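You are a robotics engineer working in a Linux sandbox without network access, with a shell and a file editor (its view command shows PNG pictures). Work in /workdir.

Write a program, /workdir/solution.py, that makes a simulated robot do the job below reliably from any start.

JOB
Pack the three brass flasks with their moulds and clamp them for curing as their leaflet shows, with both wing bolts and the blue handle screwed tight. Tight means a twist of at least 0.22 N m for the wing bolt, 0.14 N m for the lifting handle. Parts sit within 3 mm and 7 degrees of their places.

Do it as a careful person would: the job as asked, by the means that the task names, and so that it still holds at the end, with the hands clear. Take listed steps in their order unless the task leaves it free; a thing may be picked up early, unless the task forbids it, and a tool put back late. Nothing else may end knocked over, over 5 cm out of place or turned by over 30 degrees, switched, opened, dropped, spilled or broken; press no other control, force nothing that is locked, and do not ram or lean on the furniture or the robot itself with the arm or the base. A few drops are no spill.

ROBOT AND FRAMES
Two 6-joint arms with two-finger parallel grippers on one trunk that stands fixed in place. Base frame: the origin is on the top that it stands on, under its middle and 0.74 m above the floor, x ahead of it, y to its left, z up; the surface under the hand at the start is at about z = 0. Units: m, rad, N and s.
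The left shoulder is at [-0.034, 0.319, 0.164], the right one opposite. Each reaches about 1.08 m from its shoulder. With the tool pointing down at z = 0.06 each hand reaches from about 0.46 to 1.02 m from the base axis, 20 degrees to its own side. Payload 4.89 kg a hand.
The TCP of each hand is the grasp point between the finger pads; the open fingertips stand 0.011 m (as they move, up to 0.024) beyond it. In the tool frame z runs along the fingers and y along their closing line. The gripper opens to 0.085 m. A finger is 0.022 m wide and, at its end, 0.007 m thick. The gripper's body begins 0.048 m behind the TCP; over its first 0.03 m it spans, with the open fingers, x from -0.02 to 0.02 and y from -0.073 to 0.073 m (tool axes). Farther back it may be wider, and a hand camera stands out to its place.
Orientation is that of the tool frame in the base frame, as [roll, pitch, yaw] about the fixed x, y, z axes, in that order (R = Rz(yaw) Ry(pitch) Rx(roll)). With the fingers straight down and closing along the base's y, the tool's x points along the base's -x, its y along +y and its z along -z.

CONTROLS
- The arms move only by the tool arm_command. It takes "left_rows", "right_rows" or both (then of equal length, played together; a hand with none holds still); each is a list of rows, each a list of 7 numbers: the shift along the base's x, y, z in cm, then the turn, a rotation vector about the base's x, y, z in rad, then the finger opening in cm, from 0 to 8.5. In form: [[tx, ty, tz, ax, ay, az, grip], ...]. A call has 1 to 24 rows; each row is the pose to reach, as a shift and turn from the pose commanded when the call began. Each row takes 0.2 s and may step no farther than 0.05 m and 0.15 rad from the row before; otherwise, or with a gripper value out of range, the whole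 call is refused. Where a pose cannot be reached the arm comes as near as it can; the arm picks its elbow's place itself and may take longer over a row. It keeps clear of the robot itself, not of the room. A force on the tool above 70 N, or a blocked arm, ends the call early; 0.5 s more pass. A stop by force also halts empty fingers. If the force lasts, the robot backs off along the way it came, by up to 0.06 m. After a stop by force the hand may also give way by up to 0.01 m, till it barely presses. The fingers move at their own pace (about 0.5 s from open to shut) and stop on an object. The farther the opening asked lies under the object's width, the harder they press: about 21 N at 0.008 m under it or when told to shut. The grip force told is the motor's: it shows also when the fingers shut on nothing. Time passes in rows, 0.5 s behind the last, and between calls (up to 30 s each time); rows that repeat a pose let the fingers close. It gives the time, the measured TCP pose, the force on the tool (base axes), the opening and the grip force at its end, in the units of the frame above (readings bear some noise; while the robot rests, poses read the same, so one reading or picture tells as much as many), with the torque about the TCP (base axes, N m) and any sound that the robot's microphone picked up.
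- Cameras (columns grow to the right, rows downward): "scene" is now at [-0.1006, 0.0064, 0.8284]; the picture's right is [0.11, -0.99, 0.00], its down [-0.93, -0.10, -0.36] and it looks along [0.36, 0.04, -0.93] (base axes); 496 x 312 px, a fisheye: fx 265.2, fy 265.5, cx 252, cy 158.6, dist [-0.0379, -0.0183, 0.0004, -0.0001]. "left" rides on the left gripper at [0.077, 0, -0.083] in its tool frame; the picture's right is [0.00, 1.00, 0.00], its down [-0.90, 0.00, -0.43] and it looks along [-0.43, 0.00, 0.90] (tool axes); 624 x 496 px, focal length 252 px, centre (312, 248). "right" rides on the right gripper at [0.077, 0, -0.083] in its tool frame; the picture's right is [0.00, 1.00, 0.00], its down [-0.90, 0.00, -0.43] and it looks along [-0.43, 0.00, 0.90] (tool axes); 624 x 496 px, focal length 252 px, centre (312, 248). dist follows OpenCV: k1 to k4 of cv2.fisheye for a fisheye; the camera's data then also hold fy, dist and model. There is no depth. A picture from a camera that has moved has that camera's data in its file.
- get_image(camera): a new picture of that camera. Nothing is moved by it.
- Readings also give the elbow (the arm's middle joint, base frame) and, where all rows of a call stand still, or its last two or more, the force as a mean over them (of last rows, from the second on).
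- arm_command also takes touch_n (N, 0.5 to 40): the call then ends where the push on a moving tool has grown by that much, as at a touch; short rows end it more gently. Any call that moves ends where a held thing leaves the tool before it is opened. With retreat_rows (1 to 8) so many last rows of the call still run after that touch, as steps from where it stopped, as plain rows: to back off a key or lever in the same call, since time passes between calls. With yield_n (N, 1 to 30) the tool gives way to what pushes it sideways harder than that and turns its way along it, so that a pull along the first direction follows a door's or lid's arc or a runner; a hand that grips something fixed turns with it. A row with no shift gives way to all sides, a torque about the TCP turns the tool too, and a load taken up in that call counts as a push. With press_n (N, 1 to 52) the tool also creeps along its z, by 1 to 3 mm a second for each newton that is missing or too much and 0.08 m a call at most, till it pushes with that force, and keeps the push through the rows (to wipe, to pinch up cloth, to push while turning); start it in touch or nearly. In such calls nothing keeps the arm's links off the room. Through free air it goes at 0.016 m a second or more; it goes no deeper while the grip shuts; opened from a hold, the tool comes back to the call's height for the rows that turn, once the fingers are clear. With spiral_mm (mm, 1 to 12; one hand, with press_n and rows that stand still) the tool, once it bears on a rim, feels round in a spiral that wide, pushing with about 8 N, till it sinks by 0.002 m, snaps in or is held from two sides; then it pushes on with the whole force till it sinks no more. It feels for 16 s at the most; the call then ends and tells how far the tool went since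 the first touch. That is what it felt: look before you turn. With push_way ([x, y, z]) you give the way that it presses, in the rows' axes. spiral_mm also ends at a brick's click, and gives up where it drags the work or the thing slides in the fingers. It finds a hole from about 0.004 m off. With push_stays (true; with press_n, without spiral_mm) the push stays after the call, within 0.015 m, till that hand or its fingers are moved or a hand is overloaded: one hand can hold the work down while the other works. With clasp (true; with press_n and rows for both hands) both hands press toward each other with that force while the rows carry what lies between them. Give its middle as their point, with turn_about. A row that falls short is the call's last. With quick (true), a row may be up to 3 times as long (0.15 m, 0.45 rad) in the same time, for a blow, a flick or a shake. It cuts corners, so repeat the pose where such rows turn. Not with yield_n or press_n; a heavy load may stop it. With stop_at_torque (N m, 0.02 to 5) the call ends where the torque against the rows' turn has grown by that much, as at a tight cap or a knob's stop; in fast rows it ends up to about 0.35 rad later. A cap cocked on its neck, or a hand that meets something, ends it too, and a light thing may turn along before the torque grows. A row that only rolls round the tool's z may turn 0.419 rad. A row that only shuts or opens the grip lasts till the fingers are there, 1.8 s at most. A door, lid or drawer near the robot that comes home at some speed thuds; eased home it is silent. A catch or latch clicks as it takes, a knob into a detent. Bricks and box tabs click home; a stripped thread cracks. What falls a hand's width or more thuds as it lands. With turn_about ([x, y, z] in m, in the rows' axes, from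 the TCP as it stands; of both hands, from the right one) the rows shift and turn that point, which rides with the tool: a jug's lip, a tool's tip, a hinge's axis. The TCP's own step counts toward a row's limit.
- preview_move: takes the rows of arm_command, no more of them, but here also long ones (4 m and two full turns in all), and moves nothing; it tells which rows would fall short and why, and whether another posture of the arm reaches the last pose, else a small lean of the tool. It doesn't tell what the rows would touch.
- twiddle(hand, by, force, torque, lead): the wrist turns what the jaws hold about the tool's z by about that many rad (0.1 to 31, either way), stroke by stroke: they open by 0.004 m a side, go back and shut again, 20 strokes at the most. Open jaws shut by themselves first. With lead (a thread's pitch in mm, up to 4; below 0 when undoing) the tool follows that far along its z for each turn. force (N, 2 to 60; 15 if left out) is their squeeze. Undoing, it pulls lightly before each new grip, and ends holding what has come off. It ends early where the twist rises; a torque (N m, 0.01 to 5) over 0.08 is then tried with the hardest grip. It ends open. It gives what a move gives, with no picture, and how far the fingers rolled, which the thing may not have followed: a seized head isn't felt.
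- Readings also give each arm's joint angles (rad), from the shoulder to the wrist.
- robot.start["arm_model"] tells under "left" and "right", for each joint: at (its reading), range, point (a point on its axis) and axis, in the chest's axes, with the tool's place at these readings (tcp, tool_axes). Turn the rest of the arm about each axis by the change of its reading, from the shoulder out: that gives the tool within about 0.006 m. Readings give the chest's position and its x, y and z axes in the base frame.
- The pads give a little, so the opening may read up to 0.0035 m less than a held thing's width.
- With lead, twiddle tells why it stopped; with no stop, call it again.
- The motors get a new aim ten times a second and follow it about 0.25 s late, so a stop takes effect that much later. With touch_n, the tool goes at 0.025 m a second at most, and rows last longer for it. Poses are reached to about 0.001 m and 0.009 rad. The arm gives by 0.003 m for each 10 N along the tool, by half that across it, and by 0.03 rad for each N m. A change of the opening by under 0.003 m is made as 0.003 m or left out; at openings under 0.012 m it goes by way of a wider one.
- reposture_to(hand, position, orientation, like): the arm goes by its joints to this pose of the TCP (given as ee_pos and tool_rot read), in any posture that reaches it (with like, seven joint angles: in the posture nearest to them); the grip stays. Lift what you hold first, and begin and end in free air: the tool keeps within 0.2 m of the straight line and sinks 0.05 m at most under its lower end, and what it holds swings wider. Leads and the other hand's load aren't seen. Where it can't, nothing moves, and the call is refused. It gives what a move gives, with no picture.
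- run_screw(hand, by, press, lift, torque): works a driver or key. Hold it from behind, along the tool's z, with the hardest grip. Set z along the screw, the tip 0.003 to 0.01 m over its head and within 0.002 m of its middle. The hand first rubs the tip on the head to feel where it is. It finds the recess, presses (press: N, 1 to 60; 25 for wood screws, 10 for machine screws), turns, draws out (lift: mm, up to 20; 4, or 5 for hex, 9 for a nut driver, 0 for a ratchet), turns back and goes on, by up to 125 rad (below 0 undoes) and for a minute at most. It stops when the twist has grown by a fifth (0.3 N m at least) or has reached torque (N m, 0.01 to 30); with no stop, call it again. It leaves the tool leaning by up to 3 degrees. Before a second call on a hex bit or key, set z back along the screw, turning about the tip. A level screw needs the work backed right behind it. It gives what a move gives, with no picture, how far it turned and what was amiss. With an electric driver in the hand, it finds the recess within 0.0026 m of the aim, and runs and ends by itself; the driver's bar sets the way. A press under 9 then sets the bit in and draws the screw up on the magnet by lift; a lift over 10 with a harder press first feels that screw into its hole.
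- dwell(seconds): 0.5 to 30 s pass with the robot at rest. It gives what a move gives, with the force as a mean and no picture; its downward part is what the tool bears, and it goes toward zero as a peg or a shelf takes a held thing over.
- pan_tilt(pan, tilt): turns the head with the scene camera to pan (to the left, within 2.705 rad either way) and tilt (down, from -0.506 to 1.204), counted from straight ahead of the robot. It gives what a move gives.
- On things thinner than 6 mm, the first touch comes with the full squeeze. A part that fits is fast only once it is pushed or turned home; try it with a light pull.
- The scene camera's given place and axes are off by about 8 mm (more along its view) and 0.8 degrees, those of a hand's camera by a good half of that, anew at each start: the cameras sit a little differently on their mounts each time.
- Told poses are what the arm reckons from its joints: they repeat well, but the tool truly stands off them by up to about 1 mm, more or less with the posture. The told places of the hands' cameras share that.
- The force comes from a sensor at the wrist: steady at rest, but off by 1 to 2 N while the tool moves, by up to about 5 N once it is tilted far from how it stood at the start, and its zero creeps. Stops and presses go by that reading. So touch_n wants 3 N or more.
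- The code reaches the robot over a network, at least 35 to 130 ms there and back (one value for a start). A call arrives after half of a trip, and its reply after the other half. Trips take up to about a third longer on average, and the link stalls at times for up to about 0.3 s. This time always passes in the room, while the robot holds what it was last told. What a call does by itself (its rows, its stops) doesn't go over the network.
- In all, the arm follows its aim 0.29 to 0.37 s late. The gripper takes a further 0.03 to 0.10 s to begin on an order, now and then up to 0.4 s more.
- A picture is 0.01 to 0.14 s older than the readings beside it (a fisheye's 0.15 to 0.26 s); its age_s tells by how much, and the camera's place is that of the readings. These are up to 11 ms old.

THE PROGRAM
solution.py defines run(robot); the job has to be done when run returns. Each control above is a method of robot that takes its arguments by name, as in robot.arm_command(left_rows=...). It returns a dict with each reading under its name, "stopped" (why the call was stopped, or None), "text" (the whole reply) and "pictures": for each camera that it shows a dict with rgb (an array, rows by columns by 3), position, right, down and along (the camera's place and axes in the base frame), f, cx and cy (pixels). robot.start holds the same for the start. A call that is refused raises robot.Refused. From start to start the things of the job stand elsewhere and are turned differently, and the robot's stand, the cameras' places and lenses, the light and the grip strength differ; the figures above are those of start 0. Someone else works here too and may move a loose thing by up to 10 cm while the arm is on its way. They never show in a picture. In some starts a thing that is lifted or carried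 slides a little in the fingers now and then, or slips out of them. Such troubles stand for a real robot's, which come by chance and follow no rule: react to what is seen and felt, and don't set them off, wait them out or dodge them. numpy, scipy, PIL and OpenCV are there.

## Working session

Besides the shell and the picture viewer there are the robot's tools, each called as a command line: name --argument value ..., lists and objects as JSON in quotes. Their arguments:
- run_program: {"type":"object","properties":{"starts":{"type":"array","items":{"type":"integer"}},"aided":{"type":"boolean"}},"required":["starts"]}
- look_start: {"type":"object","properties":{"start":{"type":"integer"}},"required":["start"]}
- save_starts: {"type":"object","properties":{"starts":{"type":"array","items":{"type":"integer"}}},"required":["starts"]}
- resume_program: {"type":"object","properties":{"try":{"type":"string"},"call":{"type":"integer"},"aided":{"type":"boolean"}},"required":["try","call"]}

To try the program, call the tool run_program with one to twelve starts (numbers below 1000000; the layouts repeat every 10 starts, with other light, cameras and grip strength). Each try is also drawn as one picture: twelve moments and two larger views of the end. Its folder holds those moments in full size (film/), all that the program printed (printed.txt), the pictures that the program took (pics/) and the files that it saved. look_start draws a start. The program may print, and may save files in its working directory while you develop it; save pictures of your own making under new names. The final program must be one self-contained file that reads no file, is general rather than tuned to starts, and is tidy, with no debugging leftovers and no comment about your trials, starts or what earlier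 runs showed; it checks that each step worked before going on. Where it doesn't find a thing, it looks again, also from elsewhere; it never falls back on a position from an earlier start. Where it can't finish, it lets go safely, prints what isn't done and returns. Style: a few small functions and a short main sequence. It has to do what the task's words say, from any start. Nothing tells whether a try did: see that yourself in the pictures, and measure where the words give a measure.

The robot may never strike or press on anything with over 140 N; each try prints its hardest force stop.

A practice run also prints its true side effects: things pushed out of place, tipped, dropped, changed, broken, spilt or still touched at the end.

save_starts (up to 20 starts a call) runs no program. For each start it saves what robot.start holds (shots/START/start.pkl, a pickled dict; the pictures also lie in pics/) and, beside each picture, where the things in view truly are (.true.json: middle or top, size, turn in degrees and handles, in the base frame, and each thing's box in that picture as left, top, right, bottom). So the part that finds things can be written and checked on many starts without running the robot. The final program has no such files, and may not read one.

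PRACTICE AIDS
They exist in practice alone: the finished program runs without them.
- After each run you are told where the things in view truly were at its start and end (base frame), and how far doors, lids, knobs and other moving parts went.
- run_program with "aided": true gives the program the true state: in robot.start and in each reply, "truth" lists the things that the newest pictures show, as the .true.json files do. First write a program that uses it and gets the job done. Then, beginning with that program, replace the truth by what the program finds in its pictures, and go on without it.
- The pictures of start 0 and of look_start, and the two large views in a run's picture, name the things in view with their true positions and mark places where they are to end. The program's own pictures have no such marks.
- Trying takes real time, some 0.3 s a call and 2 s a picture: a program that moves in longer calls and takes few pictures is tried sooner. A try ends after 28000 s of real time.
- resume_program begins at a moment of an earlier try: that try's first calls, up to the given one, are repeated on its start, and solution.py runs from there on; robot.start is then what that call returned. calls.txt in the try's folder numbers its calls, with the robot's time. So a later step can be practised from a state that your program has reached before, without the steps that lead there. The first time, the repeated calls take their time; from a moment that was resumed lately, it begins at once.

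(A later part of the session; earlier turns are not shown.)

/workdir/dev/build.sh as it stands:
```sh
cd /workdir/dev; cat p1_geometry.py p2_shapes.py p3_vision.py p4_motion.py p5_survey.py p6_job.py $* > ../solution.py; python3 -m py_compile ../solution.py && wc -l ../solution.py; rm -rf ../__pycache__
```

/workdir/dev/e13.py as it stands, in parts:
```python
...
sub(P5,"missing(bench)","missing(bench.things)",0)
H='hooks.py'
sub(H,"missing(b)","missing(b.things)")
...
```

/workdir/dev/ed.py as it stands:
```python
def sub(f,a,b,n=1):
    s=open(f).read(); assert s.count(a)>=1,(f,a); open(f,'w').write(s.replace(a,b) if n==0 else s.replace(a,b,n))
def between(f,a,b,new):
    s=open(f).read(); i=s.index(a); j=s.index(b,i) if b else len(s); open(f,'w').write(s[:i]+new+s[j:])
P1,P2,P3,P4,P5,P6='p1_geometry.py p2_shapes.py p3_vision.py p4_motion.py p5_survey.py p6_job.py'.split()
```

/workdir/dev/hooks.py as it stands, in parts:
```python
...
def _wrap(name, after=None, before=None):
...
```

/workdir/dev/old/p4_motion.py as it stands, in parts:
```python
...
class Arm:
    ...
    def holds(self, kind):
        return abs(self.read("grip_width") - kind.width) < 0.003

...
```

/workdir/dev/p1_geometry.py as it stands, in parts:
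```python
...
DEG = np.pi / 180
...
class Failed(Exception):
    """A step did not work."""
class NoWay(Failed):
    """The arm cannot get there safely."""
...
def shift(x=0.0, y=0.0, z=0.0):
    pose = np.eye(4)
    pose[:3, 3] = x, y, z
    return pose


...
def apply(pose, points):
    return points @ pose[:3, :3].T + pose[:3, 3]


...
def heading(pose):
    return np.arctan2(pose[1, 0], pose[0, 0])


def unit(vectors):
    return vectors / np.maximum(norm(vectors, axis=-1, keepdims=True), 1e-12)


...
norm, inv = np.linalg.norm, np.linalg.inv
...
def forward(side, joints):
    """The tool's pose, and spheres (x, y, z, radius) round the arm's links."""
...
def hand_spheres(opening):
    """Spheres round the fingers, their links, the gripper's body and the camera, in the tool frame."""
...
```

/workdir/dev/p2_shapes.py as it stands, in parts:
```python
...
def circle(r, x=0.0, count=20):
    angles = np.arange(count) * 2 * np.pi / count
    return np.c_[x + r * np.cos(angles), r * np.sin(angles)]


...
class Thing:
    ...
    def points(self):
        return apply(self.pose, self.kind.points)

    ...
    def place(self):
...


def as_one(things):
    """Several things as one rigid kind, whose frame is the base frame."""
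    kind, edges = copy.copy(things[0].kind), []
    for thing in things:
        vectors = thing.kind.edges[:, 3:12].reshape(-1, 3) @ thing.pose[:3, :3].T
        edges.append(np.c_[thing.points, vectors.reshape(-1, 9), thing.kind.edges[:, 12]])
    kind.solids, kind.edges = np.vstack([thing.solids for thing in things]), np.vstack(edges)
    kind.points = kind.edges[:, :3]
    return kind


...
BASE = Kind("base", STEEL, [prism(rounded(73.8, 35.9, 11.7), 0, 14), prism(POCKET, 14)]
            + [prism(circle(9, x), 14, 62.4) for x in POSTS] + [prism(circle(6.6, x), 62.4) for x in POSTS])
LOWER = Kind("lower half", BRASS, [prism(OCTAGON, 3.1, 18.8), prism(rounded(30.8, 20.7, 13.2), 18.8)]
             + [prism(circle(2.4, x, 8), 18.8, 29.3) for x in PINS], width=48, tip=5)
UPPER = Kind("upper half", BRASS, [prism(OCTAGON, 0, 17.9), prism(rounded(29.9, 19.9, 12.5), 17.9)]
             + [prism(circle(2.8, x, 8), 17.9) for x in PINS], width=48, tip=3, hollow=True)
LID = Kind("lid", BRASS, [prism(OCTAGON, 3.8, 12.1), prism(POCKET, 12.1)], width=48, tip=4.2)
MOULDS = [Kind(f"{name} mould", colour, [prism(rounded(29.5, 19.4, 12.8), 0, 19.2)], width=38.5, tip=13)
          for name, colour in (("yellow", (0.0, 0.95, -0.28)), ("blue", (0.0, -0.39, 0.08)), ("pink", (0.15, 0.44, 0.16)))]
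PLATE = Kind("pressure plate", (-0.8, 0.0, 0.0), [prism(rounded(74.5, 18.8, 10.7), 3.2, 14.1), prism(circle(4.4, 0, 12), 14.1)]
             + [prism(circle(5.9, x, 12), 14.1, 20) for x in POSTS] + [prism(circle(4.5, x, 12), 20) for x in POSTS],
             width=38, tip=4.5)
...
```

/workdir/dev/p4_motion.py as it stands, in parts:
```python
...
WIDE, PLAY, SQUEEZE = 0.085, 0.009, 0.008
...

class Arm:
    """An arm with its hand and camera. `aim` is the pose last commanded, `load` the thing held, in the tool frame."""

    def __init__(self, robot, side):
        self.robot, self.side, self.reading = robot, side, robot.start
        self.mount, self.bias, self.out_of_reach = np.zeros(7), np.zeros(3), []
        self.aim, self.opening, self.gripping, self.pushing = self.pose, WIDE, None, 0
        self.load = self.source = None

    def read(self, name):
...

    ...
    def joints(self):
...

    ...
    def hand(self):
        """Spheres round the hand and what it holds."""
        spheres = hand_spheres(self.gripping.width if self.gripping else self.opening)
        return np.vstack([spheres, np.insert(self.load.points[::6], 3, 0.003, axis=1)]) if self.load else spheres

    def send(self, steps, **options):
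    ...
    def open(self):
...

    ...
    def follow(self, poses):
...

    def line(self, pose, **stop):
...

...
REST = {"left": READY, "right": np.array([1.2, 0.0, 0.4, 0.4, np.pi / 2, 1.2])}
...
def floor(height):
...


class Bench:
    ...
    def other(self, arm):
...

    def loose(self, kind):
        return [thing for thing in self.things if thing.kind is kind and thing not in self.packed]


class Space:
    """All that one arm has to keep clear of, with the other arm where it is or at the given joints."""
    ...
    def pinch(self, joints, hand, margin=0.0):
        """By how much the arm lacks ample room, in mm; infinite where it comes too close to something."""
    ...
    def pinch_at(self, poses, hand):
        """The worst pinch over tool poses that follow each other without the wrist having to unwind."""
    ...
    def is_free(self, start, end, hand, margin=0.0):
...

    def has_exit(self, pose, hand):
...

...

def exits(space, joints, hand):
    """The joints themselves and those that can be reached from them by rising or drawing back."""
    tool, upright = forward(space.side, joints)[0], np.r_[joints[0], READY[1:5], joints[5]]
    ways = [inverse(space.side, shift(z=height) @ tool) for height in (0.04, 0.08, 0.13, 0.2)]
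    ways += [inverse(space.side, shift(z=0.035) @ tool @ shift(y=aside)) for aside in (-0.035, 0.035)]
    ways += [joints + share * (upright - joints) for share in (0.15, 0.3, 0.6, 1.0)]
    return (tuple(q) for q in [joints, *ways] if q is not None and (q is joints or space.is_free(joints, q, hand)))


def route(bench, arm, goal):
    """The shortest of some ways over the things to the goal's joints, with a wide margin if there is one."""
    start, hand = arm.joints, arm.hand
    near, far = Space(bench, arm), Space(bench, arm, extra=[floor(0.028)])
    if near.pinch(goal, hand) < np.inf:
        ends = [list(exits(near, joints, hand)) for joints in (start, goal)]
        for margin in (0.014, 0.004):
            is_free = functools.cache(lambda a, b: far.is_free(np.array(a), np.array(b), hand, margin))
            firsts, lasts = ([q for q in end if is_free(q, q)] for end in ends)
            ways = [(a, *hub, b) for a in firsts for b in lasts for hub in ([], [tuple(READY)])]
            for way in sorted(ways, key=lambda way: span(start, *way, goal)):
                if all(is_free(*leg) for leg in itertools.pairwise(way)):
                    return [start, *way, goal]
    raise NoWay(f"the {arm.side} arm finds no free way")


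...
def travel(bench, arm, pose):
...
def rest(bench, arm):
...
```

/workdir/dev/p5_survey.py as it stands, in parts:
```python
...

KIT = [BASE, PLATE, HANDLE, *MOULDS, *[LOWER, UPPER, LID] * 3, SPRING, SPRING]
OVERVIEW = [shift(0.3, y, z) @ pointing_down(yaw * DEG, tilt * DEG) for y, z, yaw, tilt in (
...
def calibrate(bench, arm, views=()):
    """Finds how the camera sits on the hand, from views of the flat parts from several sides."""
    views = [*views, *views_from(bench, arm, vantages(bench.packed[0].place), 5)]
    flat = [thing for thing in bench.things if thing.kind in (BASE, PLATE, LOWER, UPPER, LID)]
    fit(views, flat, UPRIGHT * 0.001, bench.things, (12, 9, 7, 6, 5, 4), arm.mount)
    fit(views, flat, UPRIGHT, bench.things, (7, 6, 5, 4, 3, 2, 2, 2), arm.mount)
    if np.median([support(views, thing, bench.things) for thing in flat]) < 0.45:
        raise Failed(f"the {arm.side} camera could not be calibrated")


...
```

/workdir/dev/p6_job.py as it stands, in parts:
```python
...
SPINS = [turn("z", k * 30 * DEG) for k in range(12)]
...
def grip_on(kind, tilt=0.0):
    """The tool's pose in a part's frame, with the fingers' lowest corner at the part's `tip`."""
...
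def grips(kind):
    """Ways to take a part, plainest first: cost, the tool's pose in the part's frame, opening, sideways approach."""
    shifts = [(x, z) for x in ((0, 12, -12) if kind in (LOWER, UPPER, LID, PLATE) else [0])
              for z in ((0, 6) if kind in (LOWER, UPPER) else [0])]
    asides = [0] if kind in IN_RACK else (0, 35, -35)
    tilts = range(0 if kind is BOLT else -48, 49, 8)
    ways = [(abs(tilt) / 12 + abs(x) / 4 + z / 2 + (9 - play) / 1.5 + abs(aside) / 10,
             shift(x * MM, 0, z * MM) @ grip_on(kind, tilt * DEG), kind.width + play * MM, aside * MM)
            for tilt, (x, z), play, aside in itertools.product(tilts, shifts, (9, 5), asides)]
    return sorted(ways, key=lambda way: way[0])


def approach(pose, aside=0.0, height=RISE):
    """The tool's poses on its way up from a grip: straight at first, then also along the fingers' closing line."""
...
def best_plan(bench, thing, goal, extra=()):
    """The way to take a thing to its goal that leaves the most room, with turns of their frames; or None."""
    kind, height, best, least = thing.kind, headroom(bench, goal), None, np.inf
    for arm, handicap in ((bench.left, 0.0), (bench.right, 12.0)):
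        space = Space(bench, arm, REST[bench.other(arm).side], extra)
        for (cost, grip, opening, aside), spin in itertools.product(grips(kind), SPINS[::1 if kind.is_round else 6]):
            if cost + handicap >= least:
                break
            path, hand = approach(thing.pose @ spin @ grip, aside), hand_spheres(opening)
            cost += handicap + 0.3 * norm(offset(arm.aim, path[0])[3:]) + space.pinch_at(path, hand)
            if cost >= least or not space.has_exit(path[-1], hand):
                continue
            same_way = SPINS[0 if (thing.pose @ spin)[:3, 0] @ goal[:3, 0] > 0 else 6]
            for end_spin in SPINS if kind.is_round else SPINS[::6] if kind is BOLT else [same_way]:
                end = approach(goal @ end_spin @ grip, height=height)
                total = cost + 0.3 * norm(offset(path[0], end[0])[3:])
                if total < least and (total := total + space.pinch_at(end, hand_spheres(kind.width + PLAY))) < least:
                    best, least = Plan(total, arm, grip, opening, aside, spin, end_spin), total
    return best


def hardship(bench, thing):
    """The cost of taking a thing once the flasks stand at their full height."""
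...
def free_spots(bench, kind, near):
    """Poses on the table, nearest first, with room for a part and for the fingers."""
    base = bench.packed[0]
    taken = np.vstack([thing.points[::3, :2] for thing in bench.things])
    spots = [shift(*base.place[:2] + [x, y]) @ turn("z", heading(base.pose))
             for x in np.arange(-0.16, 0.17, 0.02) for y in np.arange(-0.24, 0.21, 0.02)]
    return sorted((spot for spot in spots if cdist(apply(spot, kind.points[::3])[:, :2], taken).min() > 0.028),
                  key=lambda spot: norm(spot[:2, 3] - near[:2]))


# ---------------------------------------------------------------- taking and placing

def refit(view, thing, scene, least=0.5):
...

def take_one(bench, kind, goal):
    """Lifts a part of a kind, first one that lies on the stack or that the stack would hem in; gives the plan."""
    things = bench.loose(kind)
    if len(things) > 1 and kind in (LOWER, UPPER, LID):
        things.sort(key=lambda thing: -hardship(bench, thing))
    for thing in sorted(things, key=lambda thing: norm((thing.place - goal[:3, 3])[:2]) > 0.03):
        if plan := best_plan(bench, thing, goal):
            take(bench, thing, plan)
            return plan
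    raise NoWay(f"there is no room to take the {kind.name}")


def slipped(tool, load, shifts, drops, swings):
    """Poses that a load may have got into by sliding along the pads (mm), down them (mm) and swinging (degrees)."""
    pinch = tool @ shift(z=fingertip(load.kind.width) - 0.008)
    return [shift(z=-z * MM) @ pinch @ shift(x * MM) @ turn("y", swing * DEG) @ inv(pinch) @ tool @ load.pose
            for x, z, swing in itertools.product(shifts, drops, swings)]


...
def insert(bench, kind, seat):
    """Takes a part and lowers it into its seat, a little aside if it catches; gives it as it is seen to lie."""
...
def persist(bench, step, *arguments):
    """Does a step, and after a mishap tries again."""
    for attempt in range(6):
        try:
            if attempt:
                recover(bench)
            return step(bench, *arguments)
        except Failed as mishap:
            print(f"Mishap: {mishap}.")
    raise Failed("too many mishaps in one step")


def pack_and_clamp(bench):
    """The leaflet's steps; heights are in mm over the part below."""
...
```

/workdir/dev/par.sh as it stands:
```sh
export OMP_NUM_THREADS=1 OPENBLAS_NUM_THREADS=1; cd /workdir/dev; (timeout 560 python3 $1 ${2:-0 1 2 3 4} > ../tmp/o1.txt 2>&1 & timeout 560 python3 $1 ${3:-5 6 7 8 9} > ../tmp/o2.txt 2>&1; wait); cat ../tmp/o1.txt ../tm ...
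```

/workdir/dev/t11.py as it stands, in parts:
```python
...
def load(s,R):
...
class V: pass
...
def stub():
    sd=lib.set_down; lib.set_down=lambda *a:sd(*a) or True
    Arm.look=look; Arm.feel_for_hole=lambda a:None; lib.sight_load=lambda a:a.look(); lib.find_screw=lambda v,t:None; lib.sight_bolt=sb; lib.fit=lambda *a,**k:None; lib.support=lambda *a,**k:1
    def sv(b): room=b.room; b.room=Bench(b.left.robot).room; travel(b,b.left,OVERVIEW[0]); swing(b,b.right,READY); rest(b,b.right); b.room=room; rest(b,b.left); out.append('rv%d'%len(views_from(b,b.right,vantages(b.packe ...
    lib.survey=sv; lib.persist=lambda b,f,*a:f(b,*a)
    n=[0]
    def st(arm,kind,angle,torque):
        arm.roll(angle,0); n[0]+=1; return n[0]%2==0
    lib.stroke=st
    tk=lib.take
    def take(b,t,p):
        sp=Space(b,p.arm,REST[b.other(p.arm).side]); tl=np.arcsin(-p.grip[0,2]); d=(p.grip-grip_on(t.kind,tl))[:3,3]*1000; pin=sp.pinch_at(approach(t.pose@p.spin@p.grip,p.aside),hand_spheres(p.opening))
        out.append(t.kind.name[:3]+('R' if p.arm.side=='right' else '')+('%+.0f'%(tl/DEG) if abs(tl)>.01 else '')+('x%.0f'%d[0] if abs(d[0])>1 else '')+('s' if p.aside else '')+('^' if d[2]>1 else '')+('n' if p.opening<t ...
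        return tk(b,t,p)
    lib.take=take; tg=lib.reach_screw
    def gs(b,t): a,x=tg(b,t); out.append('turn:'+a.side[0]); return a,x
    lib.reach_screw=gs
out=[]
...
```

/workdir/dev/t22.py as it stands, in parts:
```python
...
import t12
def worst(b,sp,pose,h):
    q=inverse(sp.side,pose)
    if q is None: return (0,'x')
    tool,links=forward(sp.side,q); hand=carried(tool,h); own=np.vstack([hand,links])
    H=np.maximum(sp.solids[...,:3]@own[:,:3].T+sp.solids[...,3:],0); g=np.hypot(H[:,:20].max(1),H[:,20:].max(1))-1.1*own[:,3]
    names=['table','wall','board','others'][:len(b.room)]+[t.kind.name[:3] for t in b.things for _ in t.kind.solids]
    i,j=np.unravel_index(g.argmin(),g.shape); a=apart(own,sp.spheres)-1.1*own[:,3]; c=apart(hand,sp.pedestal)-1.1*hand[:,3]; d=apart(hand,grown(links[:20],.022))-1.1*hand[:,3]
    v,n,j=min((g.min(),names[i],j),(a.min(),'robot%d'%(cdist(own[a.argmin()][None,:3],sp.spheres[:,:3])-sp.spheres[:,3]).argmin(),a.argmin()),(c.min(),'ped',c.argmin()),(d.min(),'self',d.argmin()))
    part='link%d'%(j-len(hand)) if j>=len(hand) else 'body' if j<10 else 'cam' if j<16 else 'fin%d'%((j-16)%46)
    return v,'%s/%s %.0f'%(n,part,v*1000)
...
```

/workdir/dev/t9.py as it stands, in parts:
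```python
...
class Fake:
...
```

```bash
cd /workdir/dev; cat > e14.py <<'EOF'
from ed import *
sub(P2,'''MOULDS = [''','''FLASK = (LOWER, UPPER, LID)
MOULDS = [''')
sub(P5,"*[LOWER, UPPER, LID] * 3","*FLASK * 3")
sub(P5,"(BASE, PLATE, LOWER, UPPER, LID)","(BASE, PLATE, *FLASK)")
sub(P6,"(LOWER, UPPER, LID, PLATE)","(*FLASK, PLATE)")
sub(P4,'''    def loose(self''','''    def without(self, thing):
        bench = copy.copy(self)
        bench.things = [other for other in self.things if other is not thing]
        return bench

    def gap(self, points):
        """How far some points keep from all things, seen from above."""
        return cdist(points[::3, :2], np.vstack([thing.points[::3, :2] for thing in self.things])).min()

    def loose(self''')
sub(P6,'''    taken = np.vstack([thing.points[::3, :2] for thing in bench.things])
''','')
sub(P6,"cdist(apply(spot, kind.points[::3])[:, :2], taken).min() > 0.028","bench.gap(apply(spot, kind.points)) > 0.028")
sub(P6,'''# ---------------------------------------------------------------- taking and placing
''','''def slides(bench, thing, goal):
    """Arms and paths that slide a part, with the shut fingers in its hollow, to where there is room to grip it."""
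    clear = bench.without(thing)
    for length, way in itertools.product((0.04, 0.06, 0.08), np.c_[circle(1, count=12), np.zeros(12)]):
        if min(clear.gap(thing.points + share * length * way) for share in (0.3, 0.6, 1)) > 0.008:
            plan = best_plan(clear, Thing(thing.kind, shift(*length * way) @ thing.pose), goal)
            for arm in bench.arms if plan and plan.cost < 20 else ():
                space = Space(clear, arm, REST[bench.other(arm).side])
                for tilt, spin in itertools.product((0, 15, -15, 30, -30), SPINS):
                    start = shift(z=0.005) @ thing.pose @ spin @ grip_on(thing.kind, tilt * DEG)
                    path = [*approach(start)[::-1], *approach(shift(*(length + 0.012) * way) @ start)]
                    if space.pinch_at(path, hand_spheres(0)) < 5 and space.has_exit(path[0], hand_spheres(0)):
                        yield arm, path


# ---------------------------------------------------------------- taking and placing
''')
between(P6,"def take_one(","def slipped(",'''def draw_out(bench, arm, path):
    """Sets the shut fingers into a part, as deep as they go, and slides it along."""
    rest(bench, bench.other(arm))
    arm.opening = 0.0
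    travel(bench, arm, path[0])
    arm.line(path[4], touch_n=5)
    arm.line(shift(*(path[5] - path[4])[:3, 3]) @ arm.aim, touch_n=15)
    arm.follow(approach(arm.aim))
    arm.opening = WIDE


def take_one(bench, kind, goal):
    """Lifts a part of a kind, first one that lies on the stack or that the stack would hem in; gives the plan."""
    things = bench.loose(kind)
    if len(things) > 1 and kind in FLASK:
        things.sort(key=lambda thing: -hardship(bench, thing))
    for thing in sorted(things, key=lambda thing: norm((thing.place - goal[:3, 3])[:2]) > 0.03):
        if plan := best_plan(bench, thing, goal):
            take(bench, thing, plan)
            return plan
        if kind in FLASK and (slide := next(slides(bench, thing, goal), None)):
            draw_out(bench, *slide)
            raise Failed(f"the {kind.name} had to be slid out of a cramped place")
    raise NoWay(f"there is no room to take the {kind.name}")


''')
sub(P6,'print(f"Mishap: {mishap}.")','print(f"Looking again: {mishap}.")')
sub('t11.py',"lib.persist=lambda b,f,*a:f(b,*a)","lib.recover=lambda b:None")
sub('t11.py',"    n=[0]\n",'''    n=[0]; do=lib.draw_out
    def draw_out(b,arm,path):
        t=min(b.things,key=lambda t:norm(t.place[:2]-path[4][:2,3])); w=(path[5]-path[4])[:3,3]; do(b,arm,path); t.pose=shift(*w*(1-.012/norm(w)))@t.pose; out.append('DRAW%s%s yaw%.0f tilt%.0f'%(arm.side[0],w.round(3),heading(path[0])/DEG,np.arccos(-path[0][2,2])/DEG))
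    lib.draw_out=draw_out
''')
EOF
python3 e14.py; time python3 t11.py 6
```

```text
Looking again: the upper half had to be slid out of a cramped place.
6 ok t 535 cpu 38 rv8 low yel DRAWl[0.036 0.062 0.   ] yaw-146 tilt30 upp-8x12^(13) lidR low blu upp-24 lidR-24 low pin upp lid+8 pre spr+8 spr hanR(3) turn:l winR side+120 winR+24 side-60 turn:l turn:r turn:l
real	0m38.685s
user	0m37.710s
sys	0m1.019s
```

```bash
cd /workdir/dev; cat > e15.py <<'EOF'
from ed import *
between(P6,"def slides(","# ---------------------------------------------------------------- taking and placing",'''def best_slide(bench, thing, goal):
    """An arm and a path that slide a part, with the shut fingers in its hollow, to where it can be gripped; or None."""
    clear, costs = bench.without(thing), {}
    for length, (x, y) in itertools.product((0.04, 0.06, 0.08), circle(1, count=12)):
        way = np.array([x, y, 0]) * length
        if min(clear.gap(thing.points + share * way) for share in (0.3, 0.6, 1, 1.2)) > 0.008:
            if plan := best_plan(clear, Thing(thing.kind, shift(*way) @ thing.pose), goal):
                costs[tuple(way + 0.012 * unit(way))] = plan.cost + 100 * length
    spaces = {arm: Space(clear, arm, REST[bench.other(arm).side]) for arm in bench.arms}
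    for way, arm, tilt, spin in itertools.product(sorted(costs, key=costs.get), spaces, (0, 15, -15, 30, -30), SPINS):
        start = shift(z=0.005) @ thing.pose @ spin @ grip_on(thing.kind, tilt * DEG)
        path = [*approach(start)[::-1], *approach(shift(*way) @ start)]
        if spaces[arm].pinch_at(path, hand_spheres(0)) < 5 and spaces[arm].has_exit(path[0], hand_spheres(0)):
            return arm, path


''')
sub(P6,"next(slides(bench, thing, goal), None)","best_slide(bench, thing, goal)")
open('hooks.py','a').write('''_wrap("draw_out", lambda r, _, b, a, p: "%s from %s to %s" % (a.side, p[4][:3, 3] * 1000, p[5][:3, 3] * 1000))
''')
EOF
python3 e15.py; time python3 t11.py 6; bash build.sh hooks.py
```

```text
Looking again: the upper half had to be slid out of a cramped place.
Looking again: the right arm finds no free way.
Looking again: the left arm finds no free way.
Looking again: the left arm finds no free way.
Looking again: the left arm finds no free way.
Looking again: the left arm finds no free way.
6 FAIL too many mishaps in one step t 122 cpu 28 rv8 low yel DRAWr[-0.045 -0.026  0.   ] yaw-56 tilt30 uppR+32x12(5) upp-24 upp-24 upp-24 upp-24
1434 ../solution.py
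real	0m28.441s
user	0m28.295s
sys	0m0.308s
```

```bash
cd /workdir/dev; cat > t23.py <<'EOF'
from t11 import *
src=open('t22.py').read(); exec(src[src.index('def worst'):src.index('stub()')])
stub(); R=Fake(6); b=load(6,R); rt=lib.route
def route(bench,arm,goal):
    try: return rt(bench,arm,goal)
    except NoWay:
        near, far = Space(bench, arm), Space(bench, arm, extra=[floor(0.028)]); h=arm.hand
        if arm.load:
            print(arm.side,'goal',goal.round(2),worst(bench,near,forward(arm.side,goal)[0],h),'start',arm.joints.round(2),worst(bench,near,arm.aim,h))
            for j in (arm.joints,goal): print([ (np.round(q,2).tolist(),worst(bench,far,forward(arm.side,q)[0],h)[1]) for q in exits(near,j,h)])
            sys.exit()
        raise
lib.route=route
pack_and_clamp(b)
EOF
python3 t23.py
```

```text
Looking again: the upper half had to be slid out of a cramped place.
right goal [-0.85 -0.52  2.54  1.52  1.3  -2.68] (np.float64(0.0093779214113824), 'self/fin23 9') start [-1.69 -0.48  2.59  1.56  1.67  2.98] (np.float64(0.0007809815237409781), 'ped/fin10 1')
[([-1.69, -0.48, 2.59, 1.56, 1.67, 2.98], 'ped/fin10 1')]
[([-0.85, -0.52, 2.54, 1.52, 1.3, -2.68], 'self/fin23 9'), ([-0.85, -0.58, 2.45, 1.37, 1.3, -2.68], 'self/fin40 1'), ([-0.85, -0.63, 2.23, 1.11, 1.3, -2.68], 'self/fin39 13'), ([-0.85, -0.62, 2.05, 0.94, 1.3, -2.68], 'self/fin39 62'), ([-0.74, -0.46, 2.42, 1.5, 1.24, -2.57], 'self/fin23 48'), ([-0.85, -0.45, 2.23, 1.36, 1.34, -2.68], 'self/fin10 64'), ([-0.85, -0.37, 1.92, 1.21, 1.38, -2.68], 'upp/link3 67'), ([-0.85, -0.21, 1.31, 0.91, 1.46, -2.68], 'wall/cam 66'), ([-0.85, 0.0, 0.5, 0.5, 1.57, -2.68], 'upp/link3 67')]
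```

```bash
cd /workdir/dev; cat > e16.py <<'EOF'
from ed import *
sub(P6,'''        if kind in FLASK and (slide := best_slide(bench, thing, goal)):
            draw_out(bench, *slide)
            raise Failed(f"the {kind.name} had to be slid out of a cramped place")
''','''    for thing in things:
        if kind in FLASK and (slide := best_slide(bench, thing, goal)):
            draw_out(bench, *slide)
            raise Failed(f"the {kind.name} had to be slid out of a cramped place")
''')
sub(P4,'''        spheres = hand_spheres(self.gripping.width if self.gripping else self.opening)
        return np.vstack([spheres, np.insert(self.load.points[::6], 3, 0.003, axis=1)]) if self.load else spheres
''','''        return holding(self.load) if self.load else hand_spheres(self.gripping.width if self.gripping else self.opening)
''')
sub(P4,'''class Arm:''','''def holding(load):
    """Spheres round the hand and its load."""
    return np.vstack([hand_spheres(load.kind.width), np.insert(load.points[::6], 3, 0.003, axis=1)])


class Arm:''')
sub(P4,'''        """Spheres round the hand and what it holds."""
''','')
sub(P4,"def exits(space, joints, hand):","def exits(space, joints, hand, margin=0.0):")
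sub(P4,"(q is joints or space.is_free(joints, q, hand))","(q is joints or space.is_free(joints, q, hand, margin))")
sub(P4,"list(exits(near, joints, hand))","list(exits(near, joints, hand, -0.003))")
sub(P4,"if near.pinch(goal, hand) < np.inf:","if near.pinch(goal, hand, -0.002) < np.inf:")
sub(P6,'''        space = Space(bench, arm, REST[bench.other(arm).side], extra)
''','''        space, after = (Space(scene, arm, REST[bench.other(arm).side], extra) for scene in (bench, bench.without(thing)))
''')
sub(P6,'''            if cost >= least or not space.has_exit(path[-1], hand):
''','''            if cost >= least or not (space.has_exit(path[-1], hand) and after.has_exit(path[-1], holding(Thing(kind, inv(grip))))):
''')
EOF
python3 e16.py; bash par.sh t11.py
```

```text
0 ok t 474 cpu 20 rv7 low yel upp lid-16(6) low blu upp lid+8 low pin-8 upp lid pre-48 spr spr han+8(7) turn:l win side+90 win+24 side-90 turn:l turn:l turn:l
1 ok t 419 cpu 17 rv4 low yel-8 upp lid+8 low blu upp lid+8 low pin upp lid pre+24 spr spr han(3) turn:l win side+90 win+16 side-90 turn:l turn:l turn:l
2 ok t 417 cpu 19 rv4 low+8^ yel upp lid+16 low blu upp lid-8 low pin upp lid-16 pre spr spr han+8(7) turn:l win+8 side-90 win+24 side-90 turn:l turn:l turn:l
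3 ok t 442 cpu 20 rv7 low yel-8 upp lid+16 low blu-8 upp lid+8 low pin upp lid pre spr spr han+8(7) turn:l win side+90 win+24 side-120 turn:l turn:l turn:l
4 ok t 420 cpu 19 rv4 low yel upp lid+8 low blu upp lid+8 low pin-8 upp lid pre spr+8 spr han+8(6) turn:l win side-90 win+24 side-120 turn:l turn:l turn:l
5 ok t 418 cpu 18 rv4 low yel upp lid+16 low blu upp lid low pin+32 upp lid pre-8 spr spr han(3) turn:l win side-90 win+16 side-120 turn:l turn:l turn:l
Looking again: the upper half had to be slid out of a cramped place.
6 ok t 553 cpu 59 rv8 low yel upp-24 lidR low blu upp lidR-24 low pin DRAWr[0.052 0.    0.   ] yaw4 tilt30 upp+24(7) lid+8 pre spr+8 spr hanR(3) turn:l winR side+120 winR+24 side-60 turn:l turn:r turn:l
7 ok t 456 cpu 20 rv7 low-24 yel upp+8 lid+32 low blu upp lid low pin upp lid pre-8 spr spr han+8(6) turn:l win side+90 win+24 side-120 turn:l turn:l turn:l
8 ok t 435 cpu 19 rv7 low+16 yel upp lid+8s(13) low blu upp lid low pin upp lid+8 pre-24 spr spr han+8(7) turn:l win side+90 win+24 side-120 turn:l turn:l turn:l
9 ok t 430 cpu 18 rv4 low+32x12 yel upp lid+16 low blu upp lid low pin upp lid pre spr spr han+8(6) turn:l win side+90 win+24 side-90 turn:l turn:l turn:l
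```

```bash
cd /workdir/dev; bash build.sh hooks.py; wc -l p*.py ../solution.py; cat p4_motion.py
```

```text
1438 ../solution.py
   157 p1_geometry.py
   119 p2_shapes.py
   250 p3_vision.py
   245 p4_motion.py
   112 p5_survey.py
   456 p6_job.py
  1438 ../solution.py
  2777 total


# ---------------------------------------------------------------- moving

WIDE, PLAY, SQUEEZE = 0.085, 0.009, 0.008
RISE, PITCH, GIVE = 0.055, 0.00125, 0.00033


def holding(load):
    """Spheres round the hand and its load."""
    return np.vstack([hand_spheres(load.kind.width), np.insert(load.points[::6], 3, 0.003, axis=1)])


class Arm:
    """An arm with its hand and camera. `aim` is the pose last commanded, `load` the thing held, in the tool frame."""

    def __init__(self, robot, side):
        self.robot, self.side, self.reading = robot, side, robot.start
        self.mount, self.bias, self.out_of_reach = np.zeros(7), np.zeros(3), []
        self.aim, self.opening, self.gripping, self.pushing = self.pose, WIDE, None, 0
        self.load = self.source = None

    def read(self, name):
        return np.array(self.reading[f"{self.side}_{name}"])

    @property
    def pose(self):
        pose = shift(*self.read("ee_pos") + self.bias + self.mount[6] * UP)
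        pose[:3, :3] = Rotation.from_euler("xyz", self.read("tool_rot")).as_matrix()
        return pose

    @property
    def joints(self):
        return np.delete(self.read("joint angles"), 2)

    @property
    def hand(self):
        return holding(self.load) if self.load else hand_spheres(self.gripping.width if self.gripping else self.opening)

    def send(self, steps, **options):
        opening = self.gripping.width - SQUEEZE if self.gripping else self.opening
        rows = [[*(step * [100, 100, 100, 1, 1, 1]).tolist(), 100 * opening] for step in steps]
        self.reading = self.robot.arm_command(**{f"{self.side}_rows": rows}, **options)
        if self.gripping and abs(self.read("grip_width") - self.gripping.width) > 0.003:
            self.aim, self.load = self.pose, None
            raise Failed(f"the {self.gripping.name} is not between the fingers")
        return self.reading["stopped"]

    def play(self, steps, **stop):
        """Plays six-vectors counted from the aim, and tells whether the stop asked for ended them."""
        way, stopped = steps[-1], self.send(steps, **stop)
        goal = self.aim = moved(self.aim, way)
        if stopped and way.any():
            self.aim = moved(goal, way * (offset(goal, self.pose) @ way) / (way @ way))
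        miss = offset(self.aim, self.pose) * [1, 1, not self.pushing, 1, 1, 1]
        if norm(miss[:3]) > 0.005 or norm(miss[3:]) > 0.05 or stopped and not stop:
            self.aim = self.pose
            self.out_of_reach.append(goal)
            raise Failed(stopped or f"the {self.side} arm fell short")
        self.aim = moved(self.aim, 0.2 * miss)
        return bool(stopped)

    def close(self, kind):
        self.gripping = kind
        self.play([np.zeros(6)])

    def open(self):
        self.gripping = self.load = None
        self.play([np.zeros(6)])
        self.push(0)

    def push(self, newtons):
        """Bears down on what is gripped, by commanding the hand as far below its aim as the arm gives under that force."""
        more, self.pushing = newtons - self.pushing, newtons
        if more:
            self.send([np.array([0, 0, -GIVE * more, 0, 0, 0])])

    def feel_for_hole(self):
        self.send([np.zeros(6)] * 2, press_n=6, spiral_mm=4, push_way=[0, 0, -1])
        self.aim = self.pose

    def follow(self, poses):
        for first in range(0, len(poses), 24):
            self.play([offset(self.aim, pose) for pose in poses[first:first + 24]])

    def line(self, pose, **stop):
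        way = offset(self.aim, pose)
        count = int(max(norm(way[:3]) / 0.04, norm(way[3:]) / 0.13)) + 1
        return self.play([way * (k + 1) / count for k in range(count)], **stop)

    def roll(self, angle, rise=0.0):
        """Turns clockwise about the vertical."""
        way = np.array([0, 0, rise, 0, 0, -angle])
        self.play([way * share for share in np.linspace(0, 1, int(abs(angle) / 0.41) + 2)[1:]])

    def sweep(self, start, end):
        """Moves along a straight line in joint space."""
        ends = np.linspace(start, end, 25)
        steps = np.array([offset(*pair) for pair in itertools.pairwise(forward(self.side, q)[0] for q in ends)])
        count = int(24 * max(norm(steps[:, :3], axis=1).max() / 0.04, norm(steps[:, 3:], axis=1).max() / 0.125)) + 1
        self.follow([forward(self.side, q)[0] for q in [*np.linspace(start, end, count + 1)[1:], end]])

    def look(self):
        """A new view. The camera's place is told more truly than the tool's, so it corrects the latter."""
        picture = self.robot.get_image(camera=self.side)["pictures"][self.side]
        view = View(picture, self.mount, float(self.read("grip_width")))
        self.bias += (view.tool - self.pose)[:3, 3]
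        return view


# ---------------------------------------------------------------- keeping clear

READY = np.array([0.0, 0.0, 0.5, 0.5, np.pi / 2, 0.0])
REST = {"left": READY, "right": np.array([1.2, 0.0, 0.4, 0.4, np.pi / 2, 1.2])}
MAST = np.vstack([beads((0, 0, 0, 52), (0, 0, 60, 52), 3), beads((55, 0, 105, 32), (-60, 0, 105, 40), 5),
                  beads((15, 0, 120, 38), (-240, 0, 730, 38), 18), beads((-100, 0, 840, 85), (-200, 0, 840, 85), 2)])
PEDESTAL = beads((60, -420, 0, 96), (60, -420, 170, 86), 5)
LEVERS = np.array([0.8, 0.8, 0.6, 0.35, 0.3, 0.1])


def ridge(frame, profile, left=-2000, right=2000):
    """A solid with a profile of (x, z) in mm, drawn out along the frame's y."""
    return planes_of(prism(np.array(profile, float), left, right, axes=(0, 2, 1))) @ inv(frame)


def floor(height):
    return ridge(shift(z=height), [(-2000, 0), (2000, 0), (2000, -500), (-2000, -500)])


class Bench:
    """The things on the table, those of them that are packed, and the solids of the room."""

    def __init__(self, robot):
        self.left, self.right = self.arms = [Arm(robot, side) for side in ("left", "right")]
        self.things, self.packed, self.torques, self.expected = [], [], {}, None
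        self.room = [floor(0.06), ridge(np.eye(4), [(300, 0), (900, 0), (900, 200), (300, 200)])]

    def other(self, arm):
        return self.right if arm is self.left else self.left

    def without(self, thing):
        bench = copy.copy(self)
        bench.things = [other for other in self.things if other is not thing]
        return bench

    def gap(self, points):
        """How far some points keep from all things, seen from above."""
        return cdist(points[::3, :2], np.vstack([thing.points[::3, :2] for thing in self.things])).min()

    def loose(self, kind):
        return [thing for thing in self.things if thing.kind is kind and thing not in self.packed]


class Space:
    """All that one arm has to keep clear of, with the other arm where it is or at the given joints."""

    def __init__(self, bench, arm, other_joints=None, extra=()):
        other = bench.other(arm)
        tool, links = forward(other.side, other.joints if other_joints is None else other_joints)
        self.side, self.out_of_reach, self.pedestal = arm.side, arm.out_of_reach, carried(MIRROR[arm.side], PEDESTAL)
        self.spheres = np.vstack([MAST, carried(MIRROR[other.side], PEDESTAL), grown(links, 0.015),
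                                  grown(carried(tool, other.hand), 0.008)])
        self.solids = np.vstack([[*bench.room, *extra], *(thing.solids for thing in bench.things)])

    def pinch(self, joints, hand, margin=0.0):
        """By how much the arm lacks ample room, in mm; infinite where it comes too close to something."""
        if joints is None:
            return np.inf
        tool, links = forward(self.side, joints)
        hand = carried(tool, hand)
        own = np.vstack([hand, links])
        heights = np.maximum(self.solids[..., :3] @ own[:, :3].T + self.solids[..., 3:], 0)
        gaps = np.minimum(np.hypot(heights[:, :20].max(1), heights[:, 20:].max(1)).min(0), apart(own, self.spheres))
        gaps[:len(hand)] = np.minimum(gaps[:len(hand)], apart(hand, np.vstack([self.pedestal, grown(links[:20], 0.022)])))
        gaps, radii = gaps - margin, own[:, 3]
        return np.inf if (gaps < 1.1 * radii).any() else max((1.7 * radii - gaps).max(), 0) / MM

    def pinch_at(self, poses, hand):
        """The worst pinch over tool poses that follow each other without the wrist having to unwind."""
        joints = [inverse(self.side, pose) for pose in poses]
        if any(q is None for q in joints) or np.abs(np.diff(joints, axis=0)).max(initial=0) > 1.5:
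            return np.inf
        if any((np.abs(pose - bad) < [0.15, 0.15, 0.15, 0.025]).all() for bad in self.out_of_reach for pose in poses):
            return np.inf
        worst = 0.0
        for q in joints:
            worst = max(worst, self.pinch(q, hand)) if worst < np.inf else worst
        return worst

    def is_free(self, start, end, hand, margin=0.0):
        count = int(span(start, end) / 0.02) + 2
        return all(self.pinch(q, hand, margin) < np.inf for q in np.linspace(start, end, count)[1:])

    def has_exit(self, pose, hand):
        joints = inverse(self.side, pose)
        return any(self.pinch(q, hand, 0.014) < np.inf for q in exits(self, joints, hand))


def apart(spheres, others):
    """How far the middle of each sphere lies from the nearest of the others."""
    return (cdist(spheres[:, :3], others[:, :3]) - others[:, 3]).min(1)


def span(*joints):
    return (np.abs(np.diff(joints, axis=0)) @ LEVERS).sum()


def exits(space, joints, hand, margin=0.0):
    """The joints themselves and those that can be reached from them by rising or drawing back."""
    tool, upright = forward(space.side, joints)[0], np.r_[joints[0], READY[1:5], joints[5]]
    ways = [inverse(space.side, shift(z=height) @ tool) for height in (0.04, 0.08, 0.13, 0.2)]
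    ways += [inverse(space.side, shift(z=0.035) @ tool @ shift(y=aside)) for aside in (-0.035, 0.035)]
    ways += [joints + share * (upright - joints) for share in (0.15, 0.3, 0.6, 1.0)]
    return (tuple(q) for q in [joints, *ways] if q is not None and (q is joints or space.is_free(joints, q, hand, margin)))


def route(bench, arm, goal):
    """The shortest of some ways over the things to the goal's joints, with a wide margin if there is one."""
    start, hand = arm.joints, arm.hand
    near, far = Space(bench, arm), Space(bench, arm, extra=[floor(0.028)])
    if near.pinch(goal, hand, -0.002) < np.inf:
        ends = [list(exits(near, joints, hand, -0.003)) for joints in (start, goal)]
        for margin in (0.014, 0.004):
            is_free = functools.cache(lambda a, b: far.is_free(np.array(a), np.array(b), hand, margin))
            firsts, lasts = ([q for q in end if is_free(q, q)] for end in ends)
            ways = [(a, *hub, b) for a in firsts for b in lasts for hub in ([], [tuple(READY)])]
            for way in sorted(ways, key=lambda way: span(start, *way, goal)):
                if all(is_free(*leg) for leg in itertools.pairwise(way)):
                    return [start, *way, goal]
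    raise NoWay(f"the {arm.side} arm finds no free way")


def swing(bench, arm, goal):
    for leg in itertools.pairwise(route(bench, arm, goal)):
        if span(*leg):
            arm.sweep(*leg)


def travel(bench, arm, pose):
    swing(bench, arm, inverse(arm.side, pose))


def rest(bench, arm):
    if span(arm.joints, REST[arm.side]) > 0.03 and not arm.load:
        swing(bench, arm, REST[arm.side])
```

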